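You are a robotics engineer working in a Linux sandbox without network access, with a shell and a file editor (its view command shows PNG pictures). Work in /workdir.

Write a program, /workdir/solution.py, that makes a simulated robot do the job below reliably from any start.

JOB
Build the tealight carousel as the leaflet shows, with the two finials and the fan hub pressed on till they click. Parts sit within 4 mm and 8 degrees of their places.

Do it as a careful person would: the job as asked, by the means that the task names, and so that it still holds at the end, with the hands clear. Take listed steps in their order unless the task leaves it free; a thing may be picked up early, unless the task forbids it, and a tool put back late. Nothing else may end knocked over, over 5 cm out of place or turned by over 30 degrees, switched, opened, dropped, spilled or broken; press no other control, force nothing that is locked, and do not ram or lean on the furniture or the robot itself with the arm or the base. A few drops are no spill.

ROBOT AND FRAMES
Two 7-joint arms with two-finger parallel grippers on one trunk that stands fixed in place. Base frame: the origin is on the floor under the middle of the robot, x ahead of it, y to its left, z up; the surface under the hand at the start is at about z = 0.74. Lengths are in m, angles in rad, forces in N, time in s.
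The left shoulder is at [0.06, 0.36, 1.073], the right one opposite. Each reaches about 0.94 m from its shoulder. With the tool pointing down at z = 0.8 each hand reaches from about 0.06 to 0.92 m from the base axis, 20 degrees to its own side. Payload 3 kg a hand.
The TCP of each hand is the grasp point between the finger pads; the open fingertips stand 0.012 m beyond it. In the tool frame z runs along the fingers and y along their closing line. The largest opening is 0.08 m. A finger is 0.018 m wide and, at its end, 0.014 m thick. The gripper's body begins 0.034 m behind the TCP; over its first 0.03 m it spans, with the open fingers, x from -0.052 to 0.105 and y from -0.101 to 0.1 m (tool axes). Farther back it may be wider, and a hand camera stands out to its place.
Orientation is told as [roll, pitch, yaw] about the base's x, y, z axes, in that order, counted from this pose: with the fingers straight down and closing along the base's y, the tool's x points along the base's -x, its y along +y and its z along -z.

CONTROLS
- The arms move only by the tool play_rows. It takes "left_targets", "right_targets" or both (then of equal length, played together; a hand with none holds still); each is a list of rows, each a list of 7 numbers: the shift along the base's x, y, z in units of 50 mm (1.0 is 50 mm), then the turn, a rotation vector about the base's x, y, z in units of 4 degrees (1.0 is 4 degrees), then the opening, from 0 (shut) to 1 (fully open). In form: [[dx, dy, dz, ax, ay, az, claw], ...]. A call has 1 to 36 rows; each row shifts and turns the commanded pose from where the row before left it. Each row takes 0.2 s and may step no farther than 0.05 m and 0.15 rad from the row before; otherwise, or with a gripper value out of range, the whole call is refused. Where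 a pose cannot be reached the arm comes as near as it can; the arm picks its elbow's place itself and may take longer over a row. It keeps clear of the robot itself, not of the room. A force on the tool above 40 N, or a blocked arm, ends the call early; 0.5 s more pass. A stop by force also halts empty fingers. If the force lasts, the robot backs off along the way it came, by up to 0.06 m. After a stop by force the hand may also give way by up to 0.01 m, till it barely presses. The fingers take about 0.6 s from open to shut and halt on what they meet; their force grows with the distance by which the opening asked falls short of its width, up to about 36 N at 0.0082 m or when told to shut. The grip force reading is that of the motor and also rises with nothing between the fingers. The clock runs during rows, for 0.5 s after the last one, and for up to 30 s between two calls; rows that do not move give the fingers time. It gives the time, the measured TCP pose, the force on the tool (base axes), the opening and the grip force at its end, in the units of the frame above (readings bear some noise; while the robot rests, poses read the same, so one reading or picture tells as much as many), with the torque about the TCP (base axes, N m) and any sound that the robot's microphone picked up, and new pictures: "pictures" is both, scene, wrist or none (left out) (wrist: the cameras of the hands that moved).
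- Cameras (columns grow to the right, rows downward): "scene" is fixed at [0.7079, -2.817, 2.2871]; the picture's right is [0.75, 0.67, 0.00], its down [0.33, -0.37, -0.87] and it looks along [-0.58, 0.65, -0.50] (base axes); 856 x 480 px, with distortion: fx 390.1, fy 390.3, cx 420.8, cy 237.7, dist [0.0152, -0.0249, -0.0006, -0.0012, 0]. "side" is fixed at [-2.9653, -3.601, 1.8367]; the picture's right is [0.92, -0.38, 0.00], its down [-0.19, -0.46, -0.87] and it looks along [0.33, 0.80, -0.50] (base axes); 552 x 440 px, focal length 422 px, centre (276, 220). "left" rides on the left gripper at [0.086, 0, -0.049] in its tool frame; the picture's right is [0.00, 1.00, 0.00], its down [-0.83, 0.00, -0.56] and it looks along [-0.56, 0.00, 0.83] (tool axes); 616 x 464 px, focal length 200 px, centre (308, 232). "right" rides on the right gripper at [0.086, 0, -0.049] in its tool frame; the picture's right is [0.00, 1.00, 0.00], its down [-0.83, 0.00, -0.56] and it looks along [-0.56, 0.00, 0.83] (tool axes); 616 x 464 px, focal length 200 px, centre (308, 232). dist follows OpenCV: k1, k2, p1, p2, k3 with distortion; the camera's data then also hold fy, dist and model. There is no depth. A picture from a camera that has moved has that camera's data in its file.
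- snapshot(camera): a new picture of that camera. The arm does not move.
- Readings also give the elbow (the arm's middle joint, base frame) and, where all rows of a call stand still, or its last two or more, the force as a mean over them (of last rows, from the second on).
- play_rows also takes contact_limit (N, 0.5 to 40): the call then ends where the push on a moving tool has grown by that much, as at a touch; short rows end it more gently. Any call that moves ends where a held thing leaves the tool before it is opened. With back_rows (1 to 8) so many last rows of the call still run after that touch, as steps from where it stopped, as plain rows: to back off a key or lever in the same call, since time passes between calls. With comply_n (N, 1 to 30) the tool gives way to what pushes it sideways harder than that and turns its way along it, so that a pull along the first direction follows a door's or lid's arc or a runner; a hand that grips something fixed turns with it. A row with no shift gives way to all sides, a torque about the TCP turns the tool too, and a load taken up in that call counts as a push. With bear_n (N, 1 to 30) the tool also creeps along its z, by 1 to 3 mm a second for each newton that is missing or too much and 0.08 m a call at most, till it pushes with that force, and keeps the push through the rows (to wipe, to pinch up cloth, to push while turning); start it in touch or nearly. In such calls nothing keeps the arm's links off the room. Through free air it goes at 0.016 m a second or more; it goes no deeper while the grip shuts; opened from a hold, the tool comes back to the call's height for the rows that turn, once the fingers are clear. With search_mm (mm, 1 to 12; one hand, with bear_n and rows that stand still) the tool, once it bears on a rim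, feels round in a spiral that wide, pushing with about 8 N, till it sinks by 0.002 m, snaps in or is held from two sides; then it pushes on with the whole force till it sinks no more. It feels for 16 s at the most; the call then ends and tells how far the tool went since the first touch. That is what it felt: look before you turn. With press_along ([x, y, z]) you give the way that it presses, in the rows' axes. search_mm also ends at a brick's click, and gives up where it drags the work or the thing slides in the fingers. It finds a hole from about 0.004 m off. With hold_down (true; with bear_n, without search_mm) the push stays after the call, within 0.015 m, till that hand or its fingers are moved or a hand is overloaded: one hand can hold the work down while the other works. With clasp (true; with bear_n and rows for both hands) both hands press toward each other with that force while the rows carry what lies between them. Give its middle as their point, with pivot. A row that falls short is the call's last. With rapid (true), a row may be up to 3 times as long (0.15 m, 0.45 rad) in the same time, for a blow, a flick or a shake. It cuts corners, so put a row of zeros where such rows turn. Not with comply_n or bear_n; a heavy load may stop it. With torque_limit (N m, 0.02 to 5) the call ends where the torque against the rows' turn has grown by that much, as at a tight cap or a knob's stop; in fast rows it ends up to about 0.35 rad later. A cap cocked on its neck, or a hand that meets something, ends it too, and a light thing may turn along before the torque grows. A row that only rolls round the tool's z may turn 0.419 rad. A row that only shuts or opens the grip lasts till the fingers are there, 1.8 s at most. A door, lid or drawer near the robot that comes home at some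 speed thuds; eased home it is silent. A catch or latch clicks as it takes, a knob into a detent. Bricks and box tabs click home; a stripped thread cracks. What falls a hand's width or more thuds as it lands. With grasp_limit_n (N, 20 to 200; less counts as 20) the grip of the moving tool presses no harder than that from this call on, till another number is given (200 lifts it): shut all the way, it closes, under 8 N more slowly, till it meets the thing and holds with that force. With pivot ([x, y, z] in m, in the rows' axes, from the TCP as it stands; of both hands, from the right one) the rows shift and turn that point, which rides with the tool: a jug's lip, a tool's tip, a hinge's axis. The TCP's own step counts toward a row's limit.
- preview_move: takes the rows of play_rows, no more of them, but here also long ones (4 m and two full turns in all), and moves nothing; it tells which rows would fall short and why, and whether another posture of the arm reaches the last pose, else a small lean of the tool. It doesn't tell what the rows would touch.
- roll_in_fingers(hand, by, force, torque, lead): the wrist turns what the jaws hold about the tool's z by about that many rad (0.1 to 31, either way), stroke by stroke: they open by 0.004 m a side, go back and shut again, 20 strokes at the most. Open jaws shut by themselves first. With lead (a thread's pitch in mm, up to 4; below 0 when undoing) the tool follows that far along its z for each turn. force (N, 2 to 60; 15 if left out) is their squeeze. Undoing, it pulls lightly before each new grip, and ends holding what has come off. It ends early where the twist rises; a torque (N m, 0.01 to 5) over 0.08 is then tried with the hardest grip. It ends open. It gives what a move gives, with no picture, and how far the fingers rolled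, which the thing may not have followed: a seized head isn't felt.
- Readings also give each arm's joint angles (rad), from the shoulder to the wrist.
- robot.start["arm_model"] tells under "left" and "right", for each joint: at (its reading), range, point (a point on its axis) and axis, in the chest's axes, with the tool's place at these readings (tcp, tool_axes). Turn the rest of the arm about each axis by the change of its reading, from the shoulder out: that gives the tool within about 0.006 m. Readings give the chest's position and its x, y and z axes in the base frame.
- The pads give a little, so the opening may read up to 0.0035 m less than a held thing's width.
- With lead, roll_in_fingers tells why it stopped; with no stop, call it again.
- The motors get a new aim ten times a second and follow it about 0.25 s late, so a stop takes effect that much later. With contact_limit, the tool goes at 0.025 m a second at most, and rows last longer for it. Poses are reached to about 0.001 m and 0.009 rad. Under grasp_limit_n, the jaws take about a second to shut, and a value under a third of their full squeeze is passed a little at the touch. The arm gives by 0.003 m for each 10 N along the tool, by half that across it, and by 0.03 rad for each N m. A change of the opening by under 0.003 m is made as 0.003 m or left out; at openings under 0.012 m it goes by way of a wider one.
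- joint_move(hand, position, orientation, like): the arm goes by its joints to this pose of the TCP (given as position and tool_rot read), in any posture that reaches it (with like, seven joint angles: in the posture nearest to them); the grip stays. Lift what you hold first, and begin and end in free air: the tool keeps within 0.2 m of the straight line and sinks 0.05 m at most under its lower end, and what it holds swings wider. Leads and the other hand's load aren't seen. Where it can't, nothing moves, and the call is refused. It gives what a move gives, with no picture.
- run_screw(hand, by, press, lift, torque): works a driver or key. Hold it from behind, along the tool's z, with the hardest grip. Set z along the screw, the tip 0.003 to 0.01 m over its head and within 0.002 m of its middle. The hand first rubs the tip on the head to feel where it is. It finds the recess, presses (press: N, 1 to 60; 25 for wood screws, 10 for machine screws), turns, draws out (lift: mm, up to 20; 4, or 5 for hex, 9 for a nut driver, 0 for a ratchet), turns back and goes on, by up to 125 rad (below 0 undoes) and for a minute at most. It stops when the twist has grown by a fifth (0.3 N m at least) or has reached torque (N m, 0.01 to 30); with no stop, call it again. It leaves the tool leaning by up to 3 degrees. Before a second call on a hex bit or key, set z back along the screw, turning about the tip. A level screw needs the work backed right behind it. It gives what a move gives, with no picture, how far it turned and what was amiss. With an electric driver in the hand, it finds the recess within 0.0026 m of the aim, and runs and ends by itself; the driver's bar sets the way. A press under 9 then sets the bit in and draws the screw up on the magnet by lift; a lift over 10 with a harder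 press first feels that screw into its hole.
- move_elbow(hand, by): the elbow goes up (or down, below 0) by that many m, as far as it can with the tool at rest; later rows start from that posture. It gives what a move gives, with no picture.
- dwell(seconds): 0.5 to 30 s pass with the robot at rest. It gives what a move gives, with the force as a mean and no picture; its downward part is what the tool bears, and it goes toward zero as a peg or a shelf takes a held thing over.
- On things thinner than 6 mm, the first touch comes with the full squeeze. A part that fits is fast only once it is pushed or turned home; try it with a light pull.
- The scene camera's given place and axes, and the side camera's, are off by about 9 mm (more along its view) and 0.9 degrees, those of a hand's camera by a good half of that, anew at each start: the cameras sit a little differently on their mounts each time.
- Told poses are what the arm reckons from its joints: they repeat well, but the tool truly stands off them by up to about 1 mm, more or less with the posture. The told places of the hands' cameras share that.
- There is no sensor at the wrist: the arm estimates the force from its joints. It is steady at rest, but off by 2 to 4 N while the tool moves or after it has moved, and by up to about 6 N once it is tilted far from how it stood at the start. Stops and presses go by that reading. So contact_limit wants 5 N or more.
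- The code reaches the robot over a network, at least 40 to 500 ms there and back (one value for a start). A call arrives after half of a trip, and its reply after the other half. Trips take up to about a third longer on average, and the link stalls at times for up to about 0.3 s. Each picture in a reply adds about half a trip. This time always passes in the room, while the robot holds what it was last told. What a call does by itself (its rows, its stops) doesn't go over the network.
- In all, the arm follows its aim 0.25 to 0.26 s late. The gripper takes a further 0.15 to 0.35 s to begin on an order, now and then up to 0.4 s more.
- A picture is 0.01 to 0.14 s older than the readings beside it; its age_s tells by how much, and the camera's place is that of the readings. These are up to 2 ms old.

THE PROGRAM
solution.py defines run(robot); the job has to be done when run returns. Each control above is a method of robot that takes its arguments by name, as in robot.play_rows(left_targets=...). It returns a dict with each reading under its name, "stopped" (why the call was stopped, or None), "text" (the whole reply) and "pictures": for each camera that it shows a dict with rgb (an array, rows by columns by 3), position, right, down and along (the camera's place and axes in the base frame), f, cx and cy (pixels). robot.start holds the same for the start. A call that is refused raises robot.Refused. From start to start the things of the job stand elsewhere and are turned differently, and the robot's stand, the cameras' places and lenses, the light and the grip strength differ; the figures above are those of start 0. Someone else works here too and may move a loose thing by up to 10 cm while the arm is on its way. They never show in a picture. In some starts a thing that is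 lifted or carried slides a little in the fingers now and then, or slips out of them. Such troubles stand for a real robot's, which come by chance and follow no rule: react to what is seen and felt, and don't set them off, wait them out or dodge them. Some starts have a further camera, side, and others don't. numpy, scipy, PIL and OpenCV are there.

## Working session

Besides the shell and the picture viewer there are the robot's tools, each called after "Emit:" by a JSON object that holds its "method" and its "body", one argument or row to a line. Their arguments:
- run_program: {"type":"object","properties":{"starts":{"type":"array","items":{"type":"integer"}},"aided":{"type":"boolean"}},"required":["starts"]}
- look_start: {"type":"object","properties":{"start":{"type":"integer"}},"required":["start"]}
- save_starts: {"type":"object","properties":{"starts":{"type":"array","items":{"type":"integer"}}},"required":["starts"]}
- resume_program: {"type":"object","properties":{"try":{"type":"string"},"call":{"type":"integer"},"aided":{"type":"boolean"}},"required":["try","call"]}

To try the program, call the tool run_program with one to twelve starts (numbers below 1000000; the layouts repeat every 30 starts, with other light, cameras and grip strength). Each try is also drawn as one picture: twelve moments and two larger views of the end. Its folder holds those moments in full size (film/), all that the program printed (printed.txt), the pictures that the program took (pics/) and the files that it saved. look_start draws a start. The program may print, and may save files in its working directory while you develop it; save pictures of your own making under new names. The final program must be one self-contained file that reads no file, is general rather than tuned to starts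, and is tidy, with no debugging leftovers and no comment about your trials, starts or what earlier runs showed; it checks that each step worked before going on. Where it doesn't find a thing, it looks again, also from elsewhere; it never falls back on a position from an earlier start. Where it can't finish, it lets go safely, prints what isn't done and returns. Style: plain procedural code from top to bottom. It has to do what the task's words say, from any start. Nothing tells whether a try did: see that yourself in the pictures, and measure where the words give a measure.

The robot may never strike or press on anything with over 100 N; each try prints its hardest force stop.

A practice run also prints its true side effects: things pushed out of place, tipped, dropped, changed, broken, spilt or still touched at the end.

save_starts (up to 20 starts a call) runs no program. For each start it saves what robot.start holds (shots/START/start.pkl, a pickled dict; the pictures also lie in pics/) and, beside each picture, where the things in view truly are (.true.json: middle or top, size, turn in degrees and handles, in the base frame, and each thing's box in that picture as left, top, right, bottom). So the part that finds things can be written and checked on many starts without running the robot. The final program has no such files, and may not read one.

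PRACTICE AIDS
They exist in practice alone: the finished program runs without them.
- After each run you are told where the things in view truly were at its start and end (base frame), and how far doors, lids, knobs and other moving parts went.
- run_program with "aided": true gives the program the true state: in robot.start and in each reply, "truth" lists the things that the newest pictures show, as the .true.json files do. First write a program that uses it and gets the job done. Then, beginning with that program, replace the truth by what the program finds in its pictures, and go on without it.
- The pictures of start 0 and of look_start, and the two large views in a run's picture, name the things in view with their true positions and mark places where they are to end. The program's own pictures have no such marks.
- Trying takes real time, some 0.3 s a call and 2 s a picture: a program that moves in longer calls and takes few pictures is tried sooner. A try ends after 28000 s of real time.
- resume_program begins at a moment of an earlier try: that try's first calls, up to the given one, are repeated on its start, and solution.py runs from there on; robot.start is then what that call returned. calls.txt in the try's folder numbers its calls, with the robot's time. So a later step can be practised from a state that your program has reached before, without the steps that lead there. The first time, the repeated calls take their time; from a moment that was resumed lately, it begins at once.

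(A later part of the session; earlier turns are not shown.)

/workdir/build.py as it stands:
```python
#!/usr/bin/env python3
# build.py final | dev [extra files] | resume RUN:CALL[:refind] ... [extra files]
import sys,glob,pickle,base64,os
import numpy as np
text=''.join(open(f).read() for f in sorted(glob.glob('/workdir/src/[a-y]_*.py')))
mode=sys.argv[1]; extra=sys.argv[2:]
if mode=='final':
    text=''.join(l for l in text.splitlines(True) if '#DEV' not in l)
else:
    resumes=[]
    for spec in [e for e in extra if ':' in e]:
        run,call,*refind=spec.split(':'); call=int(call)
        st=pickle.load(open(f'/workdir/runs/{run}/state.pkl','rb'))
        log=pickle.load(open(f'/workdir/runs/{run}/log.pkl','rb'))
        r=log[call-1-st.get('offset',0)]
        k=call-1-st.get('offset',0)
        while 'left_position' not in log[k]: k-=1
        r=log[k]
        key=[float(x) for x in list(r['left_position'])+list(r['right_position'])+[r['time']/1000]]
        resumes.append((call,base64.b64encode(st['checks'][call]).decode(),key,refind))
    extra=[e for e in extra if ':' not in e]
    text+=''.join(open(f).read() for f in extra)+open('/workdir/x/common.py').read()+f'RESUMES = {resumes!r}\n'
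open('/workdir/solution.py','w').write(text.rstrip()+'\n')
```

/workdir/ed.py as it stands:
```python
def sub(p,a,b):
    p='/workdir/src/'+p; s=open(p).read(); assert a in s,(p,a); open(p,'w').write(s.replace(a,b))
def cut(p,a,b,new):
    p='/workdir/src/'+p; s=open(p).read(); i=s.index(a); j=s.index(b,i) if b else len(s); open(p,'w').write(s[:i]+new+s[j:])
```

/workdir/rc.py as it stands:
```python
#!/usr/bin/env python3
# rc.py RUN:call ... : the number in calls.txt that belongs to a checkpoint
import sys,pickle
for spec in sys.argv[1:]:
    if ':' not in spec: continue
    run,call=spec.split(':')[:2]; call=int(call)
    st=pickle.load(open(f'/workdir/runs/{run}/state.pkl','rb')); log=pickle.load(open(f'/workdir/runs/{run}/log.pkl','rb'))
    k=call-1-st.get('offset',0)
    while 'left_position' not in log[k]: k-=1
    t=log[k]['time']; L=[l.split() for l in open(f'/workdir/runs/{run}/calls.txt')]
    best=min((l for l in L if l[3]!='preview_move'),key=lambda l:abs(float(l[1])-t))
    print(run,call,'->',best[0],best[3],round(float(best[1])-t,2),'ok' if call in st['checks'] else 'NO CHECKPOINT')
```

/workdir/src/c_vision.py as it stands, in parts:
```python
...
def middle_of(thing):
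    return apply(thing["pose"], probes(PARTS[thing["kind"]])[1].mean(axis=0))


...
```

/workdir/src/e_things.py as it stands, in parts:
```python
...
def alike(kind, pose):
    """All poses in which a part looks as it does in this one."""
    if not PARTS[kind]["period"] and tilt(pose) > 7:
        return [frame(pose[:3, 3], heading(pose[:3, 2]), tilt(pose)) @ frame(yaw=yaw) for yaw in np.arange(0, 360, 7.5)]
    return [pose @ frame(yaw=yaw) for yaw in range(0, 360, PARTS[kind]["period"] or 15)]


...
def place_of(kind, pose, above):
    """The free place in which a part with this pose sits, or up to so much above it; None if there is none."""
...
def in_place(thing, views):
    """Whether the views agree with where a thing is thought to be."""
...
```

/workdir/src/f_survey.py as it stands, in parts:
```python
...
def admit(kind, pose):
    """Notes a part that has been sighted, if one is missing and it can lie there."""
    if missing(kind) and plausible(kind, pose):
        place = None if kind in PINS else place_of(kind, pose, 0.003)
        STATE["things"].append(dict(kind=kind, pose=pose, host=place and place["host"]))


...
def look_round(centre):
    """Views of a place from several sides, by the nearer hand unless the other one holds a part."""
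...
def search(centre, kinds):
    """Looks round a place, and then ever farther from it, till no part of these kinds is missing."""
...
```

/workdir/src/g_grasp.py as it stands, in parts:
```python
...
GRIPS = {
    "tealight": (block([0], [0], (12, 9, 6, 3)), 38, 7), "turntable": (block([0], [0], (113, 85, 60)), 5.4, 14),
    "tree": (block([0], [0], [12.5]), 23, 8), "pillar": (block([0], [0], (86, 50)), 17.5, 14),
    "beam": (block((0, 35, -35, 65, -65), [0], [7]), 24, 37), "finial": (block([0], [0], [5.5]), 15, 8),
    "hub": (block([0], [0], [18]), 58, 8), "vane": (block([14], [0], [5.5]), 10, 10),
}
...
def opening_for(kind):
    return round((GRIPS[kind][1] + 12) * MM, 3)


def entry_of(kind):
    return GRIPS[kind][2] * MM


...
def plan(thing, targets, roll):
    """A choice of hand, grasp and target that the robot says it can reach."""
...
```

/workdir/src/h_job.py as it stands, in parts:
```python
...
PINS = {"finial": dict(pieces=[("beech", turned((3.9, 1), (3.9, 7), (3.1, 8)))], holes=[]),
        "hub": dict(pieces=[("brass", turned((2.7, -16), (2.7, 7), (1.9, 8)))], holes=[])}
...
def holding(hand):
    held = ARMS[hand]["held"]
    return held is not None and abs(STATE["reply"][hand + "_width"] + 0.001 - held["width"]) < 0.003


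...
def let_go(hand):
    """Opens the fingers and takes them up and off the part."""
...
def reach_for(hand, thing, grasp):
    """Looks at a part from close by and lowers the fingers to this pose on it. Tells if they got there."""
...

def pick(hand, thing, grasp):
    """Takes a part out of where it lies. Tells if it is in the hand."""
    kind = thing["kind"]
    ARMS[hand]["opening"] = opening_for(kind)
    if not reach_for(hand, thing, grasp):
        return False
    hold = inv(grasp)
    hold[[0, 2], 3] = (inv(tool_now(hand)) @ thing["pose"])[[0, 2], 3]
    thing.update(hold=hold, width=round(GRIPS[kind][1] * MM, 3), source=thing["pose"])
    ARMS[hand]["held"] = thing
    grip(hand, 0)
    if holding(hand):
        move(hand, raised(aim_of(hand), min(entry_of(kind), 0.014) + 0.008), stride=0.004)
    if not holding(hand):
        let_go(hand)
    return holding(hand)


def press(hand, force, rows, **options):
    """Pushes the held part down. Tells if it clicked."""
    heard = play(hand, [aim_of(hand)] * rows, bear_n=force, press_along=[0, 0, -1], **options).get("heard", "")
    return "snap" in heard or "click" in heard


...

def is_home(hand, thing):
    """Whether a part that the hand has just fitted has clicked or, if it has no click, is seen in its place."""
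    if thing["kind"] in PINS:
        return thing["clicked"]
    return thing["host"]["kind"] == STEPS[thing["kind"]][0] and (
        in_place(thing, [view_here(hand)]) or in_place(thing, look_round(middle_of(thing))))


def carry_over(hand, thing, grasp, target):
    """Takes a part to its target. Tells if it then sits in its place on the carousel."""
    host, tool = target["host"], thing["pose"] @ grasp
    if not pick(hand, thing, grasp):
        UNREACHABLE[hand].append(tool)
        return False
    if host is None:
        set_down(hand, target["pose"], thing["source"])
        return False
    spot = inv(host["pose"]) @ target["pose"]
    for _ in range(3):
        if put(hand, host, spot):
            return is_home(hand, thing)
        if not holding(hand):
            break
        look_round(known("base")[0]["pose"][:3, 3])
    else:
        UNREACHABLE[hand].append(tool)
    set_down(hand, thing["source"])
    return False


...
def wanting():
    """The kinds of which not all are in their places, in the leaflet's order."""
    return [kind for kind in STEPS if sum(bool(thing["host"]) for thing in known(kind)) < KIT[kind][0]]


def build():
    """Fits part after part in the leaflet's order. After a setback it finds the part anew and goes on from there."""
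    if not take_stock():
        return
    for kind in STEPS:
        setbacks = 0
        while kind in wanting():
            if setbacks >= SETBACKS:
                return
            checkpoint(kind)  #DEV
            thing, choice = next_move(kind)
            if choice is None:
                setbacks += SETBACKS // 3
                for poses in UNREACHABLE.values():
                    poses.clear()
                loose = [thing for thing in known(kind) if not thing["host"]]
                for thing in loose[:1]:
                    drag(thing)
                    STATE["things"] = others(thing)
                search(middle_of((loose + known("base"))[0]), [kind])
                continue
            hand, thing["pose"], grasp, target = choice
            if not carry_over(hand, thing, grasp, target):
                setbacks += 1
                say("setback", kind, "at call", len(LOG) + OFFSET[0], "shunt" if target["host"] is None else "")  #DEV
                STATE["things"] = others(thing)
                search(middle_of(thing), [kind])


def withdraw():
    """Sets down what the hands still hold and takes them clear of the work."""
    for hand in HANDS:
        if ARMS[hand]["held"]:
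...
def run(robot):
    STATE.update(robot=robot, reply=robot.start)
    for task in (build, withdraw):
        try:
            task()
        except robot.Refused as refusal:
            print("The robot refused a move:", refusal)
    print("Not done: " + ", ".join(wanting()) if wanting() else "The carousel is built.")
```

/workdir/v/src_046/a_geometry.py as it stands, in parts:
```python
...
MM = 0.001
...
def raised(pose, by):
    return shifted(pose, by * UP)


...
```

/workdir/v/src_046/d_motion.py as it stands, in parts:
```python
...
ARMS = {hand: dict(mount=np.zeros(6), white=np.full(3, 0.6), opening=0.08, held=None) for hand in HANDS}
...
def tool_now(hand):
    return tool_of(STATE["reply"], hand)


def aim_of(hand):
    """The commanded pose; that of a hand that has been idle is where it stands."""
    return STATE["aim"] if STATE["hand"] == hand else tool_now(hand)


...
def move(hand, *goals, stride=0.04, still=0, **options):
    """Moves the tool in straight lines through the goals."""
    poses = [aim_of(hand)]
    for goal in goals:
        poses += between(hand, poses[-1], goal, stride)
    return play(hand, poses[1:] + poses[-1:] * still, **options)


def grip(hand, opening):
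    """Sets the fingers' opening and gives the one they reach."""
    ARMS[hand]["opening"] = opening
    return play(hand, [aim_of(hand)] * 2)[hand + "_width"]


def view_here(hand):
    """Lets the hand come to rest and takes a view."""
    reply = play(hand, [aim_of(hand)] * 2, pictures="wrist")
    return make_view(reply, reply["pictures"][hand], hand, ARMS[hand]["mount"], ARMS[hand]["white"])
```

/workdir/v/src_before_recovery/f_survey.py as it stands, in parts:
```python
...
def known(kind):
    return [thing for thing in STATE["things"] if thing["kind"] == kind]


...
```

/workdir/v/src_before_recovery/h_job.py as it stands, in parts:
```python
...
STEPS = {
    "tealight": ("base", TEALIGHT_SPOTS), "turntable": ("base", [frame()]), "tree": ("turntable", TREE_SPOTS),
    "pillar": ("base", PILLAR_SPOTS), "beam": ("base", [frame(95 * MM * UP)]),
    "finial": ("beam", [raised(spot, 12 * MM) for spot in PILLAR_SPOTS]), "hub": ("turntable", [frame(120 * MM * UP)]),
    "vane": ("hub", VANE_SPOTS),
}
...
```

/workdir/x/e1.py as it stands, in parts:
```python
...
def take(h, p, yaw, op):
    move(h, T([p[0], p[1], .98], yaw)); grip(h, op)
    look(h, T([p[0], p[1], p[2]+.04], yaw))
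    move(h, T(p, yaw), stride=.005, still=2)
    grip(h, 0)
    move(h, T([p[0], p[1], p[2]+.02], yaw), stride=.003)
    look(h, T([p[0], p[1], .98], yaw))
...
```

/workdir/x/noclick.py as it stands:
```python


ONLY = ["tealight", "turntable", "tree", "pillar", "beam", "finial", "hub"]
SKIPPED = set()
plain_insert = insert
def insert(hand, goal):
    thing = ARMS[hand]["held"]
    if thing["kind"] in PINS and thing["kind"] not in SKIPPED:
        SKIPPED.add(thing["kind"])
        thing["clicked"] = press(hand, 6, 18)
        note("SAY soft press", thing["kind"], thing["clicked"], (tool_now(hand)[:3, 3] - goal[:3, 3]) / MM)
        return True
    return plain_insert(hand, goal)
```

```bash
cd /workdir && python3 - <<'E'
from ed import *
cut('h_job.py','def pick(hand, thing, grasp):','def press(hand','''def take(hand, thing, grasp):
    """Shuts the fingers on a part. Tells if they hold it."""
    kind = thing["kind"]
    ARMS[hand]["opening"] = opening_for(kind)
    if not reach_for(hand, thing, grasp):
        return False
    hold = inv(grasp)
    hold[[0, 2], 3] = (inv(tool_now(hand)) @ thing["pose"])[[0, 2], 3]
    thing.update(hold=hold, width=round(GRIPS[kind][1] * MM, 3), source=thing["pose"])
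    ARMS[hand]["held"] = thing
    grip(hand, 0)
    if not holding(hand):
        let_go(hand)
    return holding(hand)


def pick(hand, thing, grasp):
    """Takes a part out of where it lies. Tells if it is in the hand."""
    if take(hand, thing, grasp):
        move(hand, raised(aim_of(hand), min(entry_of(thing["kind"]), 0.014) + 0.008), stride=0.004)
        if not holding(hand):
            let_go(hand)
    return holding(hand)


''')
cut('h_job.py','def is_home(hand, thing):','def carry_over','''def is_seated(hand, thing):
    """Whether a part that the hand has just fitted is seen in its place, unless it has been felt to go onto its pin."""
    return thing["kind"] in PINS or thing["host"]["kind"] == STEPS[thing["kind"]][0] and (
        in_place(thing, [view_here(hand)]) or in_place(thing, look_round(middle_of(thing))))


def press_again(thing):
    """Takes a new hold of a part that sits on its pin but hasn't clicked, and presses it down."""
    seat = thing["pose"]
    thing["pose"] = raised(seat, 0.002)
    choice = plan(thing, [dict(cost=0, pose=pose) for pose in alike(thing["kind"], thing["pose"])], 0)
    if choice:
        hand, thing["pose"], grasp, _ = choice
        if take(hand, thing, grasp):
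            insert(hand, tool_now(hand))
            let_go(hand)


''')
sub('h_job.py','return is_home(hand, thing)','return is_seated(hand, thing)')
sub('h_job.py','''    seat = thing["pose"]
    thing["pose"] = raised(seat, 0.002)
''','''    thing["pose"] = raised(thing["pose"], 0.002)
''')
sub('h_job.py','''def build():''','''def unclicked(kind):
    return [thing for thing in known(kind) if kind in PINS and thing["host"] and not thing.get("clicked")]


def build():''')
sub('h_job.py','''                search(middle_of(thing), [kind])


def withdraw''','''                search(middle_of(thing), [kind])
        for thing in unclicked(kind):
            press_again(thing)


def withdraw''')
sub('h_job.py','''    print("Not done: " + ", ".join(wanting()) if wanting() else "The carousel is built.")''','''    undone = wanting() + [kind + " (no click was heard)" for kind in PINS if unclicked(kind)]
    print("Not done: " + ", ".join(undone) if undone else "The carousel is built.")''')
sub('f_survey.py','place = None if kind in PINS else place_of(kind, pose, 0.003)','place = place_of(kind, pose, 0.008 if kind in PINS else 0.003)')
E
cat >> x/noclick.py <<'E'
SETBACKS = 3
E
grep -n "CHECKPOINT.*finial" runs/052_start18[23]/notes.txt | head -30 | cut -c1-100
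```

```text
runs/052_start182/notes.txt:501:CHECKPOINT 373 finial real 297
runs/052_start182/notes.txt:543:CHECKPOINT 413 finial real 324
runs/052_start182/notes.txt:668:CHECKPOINT 527 finial real 490
runs/052_start182/notes.txt:781:CHECKPOINT 612 finial real 611
runs/052_start182/notes.txt:815:CHECKPOINT 644 finial real 640
runs/052_start182/notes.txt:907:CHECKPOINT 659 finial real 914
runs/052_start182/notes.txt:998:CHECKPOINT 672 finial real 1157
runs/052_start183/notes.txt:550:CHECKPOINT 404 finial real 331
runs/052_start183/notes.txt:592:CHECKPOINT 444 finial real 358
runs/052_start183/notes.txt:707:CHECKPOINT 550 finial real 517
runs/052_start183/notes.txt:819:CHECKPOINT 635 finial real 635
runs/052_start183/notes.txt:904:CHECKPOINT 720 finial real 726
runs/052_start183/notes.txt:1001:CHECKPOINT 789 finial real 804
runs/052_start183/notes.txt:1048:CHECKPOINT 824 finial real 844
runs/052_start183/notes.txt:1081:CHECKPOINT 856 finial real 868
runs/052_start183/notes.txt:1169:CHECKPOINT 945 finial real 958
runs/052_start183/notes.txt:1201:CHECKPOINT 975 finial real 983
runs/052_start183/notes.txt:1288:CHECKPOINT 1063 finial real 1066
runs/052_start183/notes.txt:1309:CHECKPOINT 1083 finial real 1082
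runs/052_start183/notes.txt:1394:CHECKPOINT 1168 finial real 1176
runs/052_start183/notes.txt:1479:CHECKPOINT 1253 finial real 1262
runs/052_start183/notes.txt:1565:CHECKPOINT 1339 finial real 1347
runs/052_start183/notes.txt:1650:CHECKPOINT 1424 finial real 1434
```

```bash
cd /workdir && ./build.py resume 052_start182:373 052_start183:404 x/noclick.py && ./rc.py 052_start182:373 && ./rc.py 052_start183:404
```

```text
052_start182 373 -> 373 play_rows 0.0 ok
052_start183 404 -> 404 play_rows 0.0 ok
```

Emit:
{"method": "resume_program", "body": {
  "try": "052_start182",
  "call": 373
}}

```text
start 182: the program ran to its end; ended at 832 s after 125 calls; force stops 0; side effects: none; picture: runs/053_start182/film.png
truly, at the start (base frame, m): carousel base middle [0.514, 0.026, 0.75], turned -90.0 degrees; carousel turntable middle [0.57, -0.315, 0.817], turned -90.0 degrees; green wooden tree middle [0.453, -0.25, 0.778], turned -90.0 degrees; green wooden tree middle [0.503, -0.423, 0.768], turned -179.0 degrees; green wooden tree middle [0.42, -0.429, 0.768], turned -170.0 degrees; turned pillar middle [0.6, -0.157, 0.808], turned -90.0 degrees; turned pillar middle [0.6, -0.213, 0.808], turned -90.0 degrees; cross beam middle [0.488, 0.233, 0.772], turned 0.0 degrees; fan vane middle [0.368, 0.329, 0.775], turned 90.0 degrees; fan vane middle [0.416, 0.329, 0.775], turned 90.0 degrees; fan vane middle [0.464, 0.329, 0.775], turned 90.0 degrees; fan vane middle [0.512, 0.329, 0.775], turned 90.0 degrees; fan vane middle [0.56, 0.329, 0.775], turned 90.0 degrees; fan vane middle [0.608, 0.329, 0.775], turned 90.0 degrees; cream tealight middle [0.345, 0.217, 0.766], turned -169.0 degrees; cream tealight middle [0.453, 0.172, 0.766], turned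 -90.0 degrees
truly, at the end (base frame, m): carousel base middle [0.519, 0.03, 0.75], turned -96.0 degrees; carousel turntable middle [0.519, 0.029, 0.819], turned -95.0 degrees; green wooden tree middle [0.532, 0.001, 0.794], turned 173.0 degrees; green wooden tree middle [0.537, 0.055, 0.794], turned -123.0 degrees; green wooden tree middle [0.488, 0.032, 0.794], turned -53.0 degrees; turned pillar middle [0.51, -0.05, 0.81], turned -68.0 degrees; turned pillar middle [0.528, 0.109, 0.81], turned -37.0 degrees; cross beam middle [0.519, 0.029, 0.861], turned -96.0 degrees; fan vane middle [0.368, 0.329, 0.775], turned 90.0 degrees; fan vane middle [0.416, 0.329, 0.775], turned 90.0 degrees; fan vane middle [0.464, 0.329, 0.775], turned 90.0 degrees; fan vane middle [0.512, 0.329, 0.775], turned 90.0 degrees; fan vane middle [0.56, 0.329, 0.775], turned 90.0 degrees; fan vane middle [0.608, 0.329, 0.775], turned 90.0 degrees; cream tealight middle [0.569, -0.024, 0.761], turned -170.0 degrees; cream tealight middle [0.581, 0.07, 0.761], turned -95.0 degrees
enough
```

```bash
cd /workdir; cat runs/053_start182/notes.txt | grep  "^choose\|SAY\|inspect\|insert\|snap\|STOP\|searched\|locate\|Trace\|Error" | cut -c1-170 | head -60
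```

```text
choose finial roll 0 1.74 right [0.384, -0.243, 0.773, 60.0, 8.0, -0.0] [0.51, -0.048, 0.881, 83.711, 8.0, 0.0] tilt 0
locate finial 2 0.85 [0.0, -0.6, -0.0, 0.0, 0.0, 0.0] [0.3829, -0.2448, 0.7582] tilt 0.0
inspect finial 0.76 [-0.2, -0.3, -0.8, -0.1, -1.3, -0.0]
inspect finial 0.7 [0.3, 0.1, 0.1, -0.1, 1.4, -0.0]
SAY soft press finial False [0.0445, 0.4007, 2.2969]
choose finial roll 0 1.19 left [0.383, -0.184, 0.773, -105.0, 0.0, 0.0] [0.527, 0.109, 0.882, -66.289, 0.0, 0.0] tilt 0
locate finial 2 0.89 [0.4, -0.1, -0.3, 0.0, 0.0, -0.0] [0.3834, -0.1841, 0.7577] tilt 0.0
inspect finial 0.88 [0.1, 0.3, -0.1, 0.0, 0.5, 0.0]
inspect finial 0.91 [0.2, 0.1, -0.0, 0.0, 0.6, 0.0]
inserted finial [0.7347, -0.3443, 1.5184]
  #429 p l 12 {'bear_n': 15, 'press_along': [0, 0, -1]} t=714.3 [0.5284, 0.1101, 0.8813] [0.3, -1.1, -66.7] F [-2.0, 1.9, 16.1] w 0.0145 37.5  {'heard': 'snap'}  
choose finial roll 0 0.97 left [0.51, -0.05, 0.881, -96.289, 0.0, 0.0] [0.51, -0.05, 0.881, -96.289, 0.0, 0.0] tilt 0
locate finial 2 0.81 [-0.2, 0.9, -0.6, 0.0, 0.0, -0.0] [0.5097, -0.049, 0.868] tilt 0.0
inserted finial [0.7, -0.9, -0.3]
choose hub roll 0 0.49 right [0.507, -0.176, 0.78, 75.0, 0.0, 0.0] [0.519, 0.03, 0.906, 68.247, 0.031, 0.285] tilt 0
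locate hub 2 0.92 [0.6, -0.6, 0.2, 0.4, -0.7, -0.3] [0.5081, -0.1768, 0.7586] tilt 0.8
inspect hub 0.86 [0.3, -0.2, -0.4, 0.0, -0.1, 0.0]
inspect hub 0.85 [0.1, -0.0, -0.1, 0.0, -0.0, 0.2]
SAY soft press hub False [-0.1234, 0.4386, 0.6398]
choose hub roll 0 0.38 right [0.519, 0.03, 0.907, 83.247, 0.0, 0.0] [0.519, 0.03, 0.907, 83.247, 0.0, 0.0] tilt 0
locate hub 2 0.88 [-0.2, -0.1, -1.5, 0.4, -0.3, 0.5] [0.5189, 0.0295, 0.8841] tilt 0.5
inserted hub [0.3, 0.7, -0.2]
  #496 p r 12 {'bear_n': 20, 'press_along': [0, 0, -1]} t=828.5 [0.5195, 0.0308, 0.9044] [-0.3, -0.9, 84.0] F [-1.5, 0.1, 20.0] w 0.0582 37.9  {'heard': 'snap'}  
SAY enough
```

```bash
cd /workdir && grep -A28 "locate finial 2 0.81" runs/053_start182/notes.txt | cut -c1-170
```

```text
locate finial 2 0.81 [-0.2, 0.9, -0.6, 0.0, 0.0, -0.0] [0.5097, -0.049, 0.868] tilt 0.0
   shown 75 0.85
   shown 33 0.85
  #442 p l 6  t=729.7 [0.5098, -0.0481, 0.9102] [-0.1, 0.1, -96.3] F [-0.2, 1.3, 3.6] w 0.0266 0.2    
  #443 p l 7 {'contact_limit': 7} t=731.7 [0.5098, -0.0482, 0.8797] [-0.1, 0.1, -96.3] F [0.8, 1.0, 2.9] w 0.0266 0.1    
  #444 p l 2  t=733.1 [0.5099, -0.0482, 0.8799] [-0.1, 0.1, -96.3] F [0.7, 1.1, 2.8] w 0.0151 37.9    
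  #445 p l 18 {'bear_n': 10, 'press_along': [0, 0, -1]} t=737.4 [0.5106, -0.0491, 0.8796] [0.1, -0.1, -96.3] F [-0.7, 1.7, 10.1] w 0.0151 37.3    
inserted finial [0.7, -0.9, -0.3]
  #446 p l 12 {'bear_n': 15, 'press_along': [0, 0, -1]} t=740.4 [0.5111, -0.0495, 0.8795] [0.2, -0.2, -96.3] F [-1.5, 2.6, 14.2] w 0.0151 38.4    
  #447 p l 12 {'bear_n': 20, 'press_along': [0, 0, -1]} t=743.5 [0.5114, -0.0496, 0.8791] [0.0, -0.1, -96.3] F [-3.3, 2.8, 20.4] w 0.0151 37.7    
  #448 p l 12 {'bear_n': 25, 'press_along': [0, 0, -1]} t=746.5 [0.5112, -0.0497, 0.879] [0.0, -0.1, -96.3] F [-2.8, 3.3, 24.4] w 0.0151 37.9    
  #449 p l 12 {'bear_n': 30, 'press_along': [0, 0, -1]} t=749.5 [0.5118, -0.0503, 0.8788] [0.0, -0.2, -96.3] F [-3.3, 4.0, 31.2] w 0.0151 38.1    
  #450 p l 12 {'bear_n': 30, 'press_along': [0, 0, -1]} t=752.5 [0.5116, -0.0502, 0.8787] [0.0, -0.1, -96.3] F [-2.7, 3.9, 29.1] w 0.0151 38.0    
  #451 p l 2  t=754.9 [0.5117, -0.0505, 0.8801] [0.0, 0.0, -96.3] F [-1.2, 2.4, 1.7] w 0.0271 0.0    
  #452 p l 6  t=756.8 [0.5098, -0.0483, 0.9005] [0.0, 0.0, -96.3] F [0.1, 3.1, 0.0] w 0.0271 0.0    
CHECKPOINT 452 hub real 298
choose hub roll 0 0.49 right [0.507, -0.176, 0.78, 75.0, 0.0, 0.0] [0.519, 0.03, 0.906, 68.247, 0.031, 0.285] tilt 0
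  #454 p l 29  t=763.6 [0.3295, 0.5491, 1.0503] [0.1, -0.2, 0.1] F [0.8, 0.8, 1.6] w 0.0271 0.2    
  #455 m l 0 {'hand': 'left', 'by': 0.2} t=764.8 [0.3299, 0.5486, 1.0505] [0.2, -0.2, 0.0] F [-0.1, 1.3, 2.8] w 0.0271 0.0  {'left hand out of reach, approached as far as
  #459 p r 26  t=771.8 [0.5069, -0.1026, 0.8698] [-0.1, 0.0, 75.2] F [-1.0, 0.1, 1.1] w 0.0701 0.1    
  #460 p r 2  t=772.8 [0.5069, -0.1026, 0.87] [-0.1, -0.1, 75.2] F [-0.8, -0.1, 0.9] w 0.0701 0.1    PIC12
  #462 p r 9  t=775.5 [0.5074, -0.1758, 0.8194] [-0.1, 0.0, 75.2] F [-0.6, 0.4, 0.0] w 0.0701 0.1    
  #463 p r 2  t=776.5 [0.5072, -0.1758, 0.8196] [-0.1, 0.0, 75.2] F [-0.3, 0.3, -0.2] w 0.0701 0.0    PIC13
   spin 0.91 -1.0
locate hub 2 0.92 [0.6, -0.6, 0.2, 0.4, -0.7, -0.3] [0.5081, -0.1768, 0.7586] tilt 0.8
   shown 512 0.92
   shown 234 0.95
  #465 p r 5  t=778.5 [0.5079, -0.1772, 0.8101] [-0.6, -0.5, 74.7] F [-0.8, -0.1, 0.1] w 0.0701 0.0    
  #466 p r 7 {'contact_limit': 7} t=780.5 [0.5083, -0.1773, 0.7794] [-0.6, -0.5, 74.7] F [-1.2, 1.0, 0.2] w 0.0701 0.0    
```

```bash
cd /workdir && python3 - <<'E'
from ed import *
sub('h_job.py','''        if take(hand, thing, grasp):
            insert(''','''        if take(hand, thing, raised(grasp, max(0.015 - grasp[2, 3], 0))):
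            insert(''')
sub('h_job.py','Takes a new hold of a part that sits on its pin but hasn\'t clicked, and presses it down.','Presses a part that sits on its pin but hasn\'t clicked, in a new hold with the fingertips above its foot.')
E
./build.py resume 052_start182:373 052_start183:404 x/noclick.py
```

```text
(no output)
```

Emit:
{"method": "resume_program", "body": {
  "try": "052_start182",
  "call": 373
}}

```text
start 182: the program ran to its end; ended at 819 s after 121 calls; force stops 0; side effects: none; picture: runs/054_start182/film.png
truly, at the start (base frame, m): carousel base middle [0.514, 0.026, 0.75], turned -90.0 degrees; carousel turntable middle [0.57, -0.315, 0.817], turned -90.0 degrees; green wooden tree middle [0.453, -0.25, 0.778], turned -90.0 degrees; green wooden tree middle [0.503, -0.423, 0.768], turned -179.0 degrees; green wooden tree middle [0.42, -0.429, 0.768], turned -170.0 degrees; turned pillar middle [0.6, -0.157, 0.808], turned -90.0 degrees; turned pillar middle [0.6, -0.213, 0.808], turned -90.0 degrees; cross beam middle [0.488, 0.233, 0.772], turned 0.0 degrees; fan vane middle [0.368, 0.329, 0.775], turned 90.0 degrees; fan vane middle [0.416, 0.329, 0.775], turned 90.0 degrees; fan vane middle [0.464, 0.329, 0.775], turned 90.0 degrees; fan vane middle [0.512, 0.329, 0.775], turned 90.0 degrees; fan vane middle [0.56, 0.329, 0.775], turned 90.0 degrees; fan vane middle [0.608, 0.329, 0.775], turned 90.0 degrees; cream tealight middle [0.345, 0.217, 0.766], turned -169.0 degrees; cream tealight middle [0.453, 0.172, 0.766], turned -90.0 degrees
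truly, at the end (base frame, m): carousel base middle [0.519, 0.03, 0.75], turned -96.0 degrees; carousel turntable middle [0.519, 0.03, 0.819], turned -95.0 degrees; green wooden tree middle [0.532, 0.002, 0.794], turned 173.0 degrees; green wooden tree middle [0.537, 0.055, 0.794], turned -124.0 degrees; green wooden tree middle [0.488, 0.032, 0.794], turned -53.0 degrees; turned pillar middle [0.51, -0.05, 0.81], turned -66.0 degrees; turned pillar middle [0.528, 0.109, 0.81], turned -37.0 degrees; cross beam middle [0.519, 0.03, 0.861], turned -96.0 degrees; fan vane middle [0.368, 0.329, 0.775], turned 90.0 degrees; fan vane middle [0.416, 0.329, 0.775], turned 90.0 degrees; fan vane middle [0.464, 0.329, 0.775], turned 90.0 degrees; fan vane middle [0.512, 0.329, 0.775], turned 90.0 degrees; fan vane middle [0.56, 0.329, 0.775], turned 90.0 degrees; fan vane middle [0.608, 0.329, 0.775], turned 90.0 degrees; cream tealight middle [0.569, -0.024, 0.761], turned -170.0 degrees; cream tealight middle [0.581, 0.07, 0.761], turned -95.0 degrees
enough
```

```bash
cd /workdir; cat runs/054_start182/notes.txt | grep  "^choose\|SAY\|insert\|snap\|STOP\|searched\|locate\|Trace\|Error" | cut -c1-170 | head -60
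```

```text
choose finial roll 0 1.74 right [0.384, -0.243, 0.773, 60.0, 8.0, -0.0] [0.51, -0.048, 0.881, 83.711, 8.0, 0.0] tilt 0
locate finial 2 0.83 [-0.0, -0.9, 0.1, 0.0, 0.0, 0.0] [0.3829, -0.245, 0.7583] tilt 0.0
SAY soft press finial False [1.3904, 0.5584, 2.5235]
choose finial roll 0 1.19 left [0.383, -0.184, 0.773, -105.0, 0.0, 0.0] [0.527, 0.109, 0.882, -66.289, 0.0, 0.0] tilt 0
locate finial 2 0.91 [0.2, -0.1, -0.5, 0.0, 0.0, -0.0] [0.3833, -0.1842, 0.7575] tilt 0.0
inserted finial [0.5986, -0.09, 1.4157]
  #429 p l 12 {'bear_n': 15, 'press_along': [0, 0, -1]} t=714.2 [0.5281, 0.1103, 0.8813] [0.2, -1.3, -66.1] F [-1.6, 2.3, 14.2] w 0.0145 38.3  {'heard': 'snap'}  
choose finial roll 0 1.21 left [0.51, -0.05, 0.878, -96.289, 0.0, 0.0] [0.51, -0.05, 0.878, -96.289, 0.0, 0.0] tilt 0
locate finial 2 0.75 [0.0, 1.3, -0.8, 0.0, 0.0, -0.0] [0.5098, -0.0485, 0.8678] tilt 0.0
inserted finial [0.6, -0.7, -0.4]
  #446 p l 12 {'bear_n': 15, 'press_along': [0, 0, -1]} t=740.3 [0.511, -0.0496, 0.8813] [0.1, -0.3, -96.2] F [-1.1, 1.3, 15.1] w 0.0149 37.7  {'heard': 'snap'}  
choose hub roll 0 0.49 right [0.507, -0.176, 0.78, 75.0, 0.0, 0.0] [0.519, 0.03, 0.906, 68.247, 0.031, 0.285] tilt 0
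locate hub 2 0.92 [0.5, -0.9, 0.1, 0.2, -0.6, -0.2] [0.508, -0.1771, 0.7585] tilt 0.6
SAY soft press hub False [0.5351, 0.199, 0.6158]
choose hub roll 0 0.38 right [0.519, 0.03, 0.907, 83.247, 0.0, 0.0] [0.519, 0.03, 0.907, 83.247, 0.0, 0.0] tilt 0
locate hub 2 0.91 [0.2, -0.2, -1.4, 0.4, -0.2, 0.2] [0.5188, 0.0294, 0.8841] tilt 0.5
inserted hub [0.7, 0.0, -0.1]
  #492 p r 12 {'bear_n': 20, 'press_along': [0, 0, -1]} t=815.3 [0.5197, 0.031, 0.904] [0.0, -0.5, 83.7] F [-2.8, 0.2, 20.3] w 0.0582 37.7  {'heard': 'snap'}  
SAY enough
```

```bash
cd /workdir && cp -r src v/src_054 && ./build.py dev
```

```text
(no output)
```

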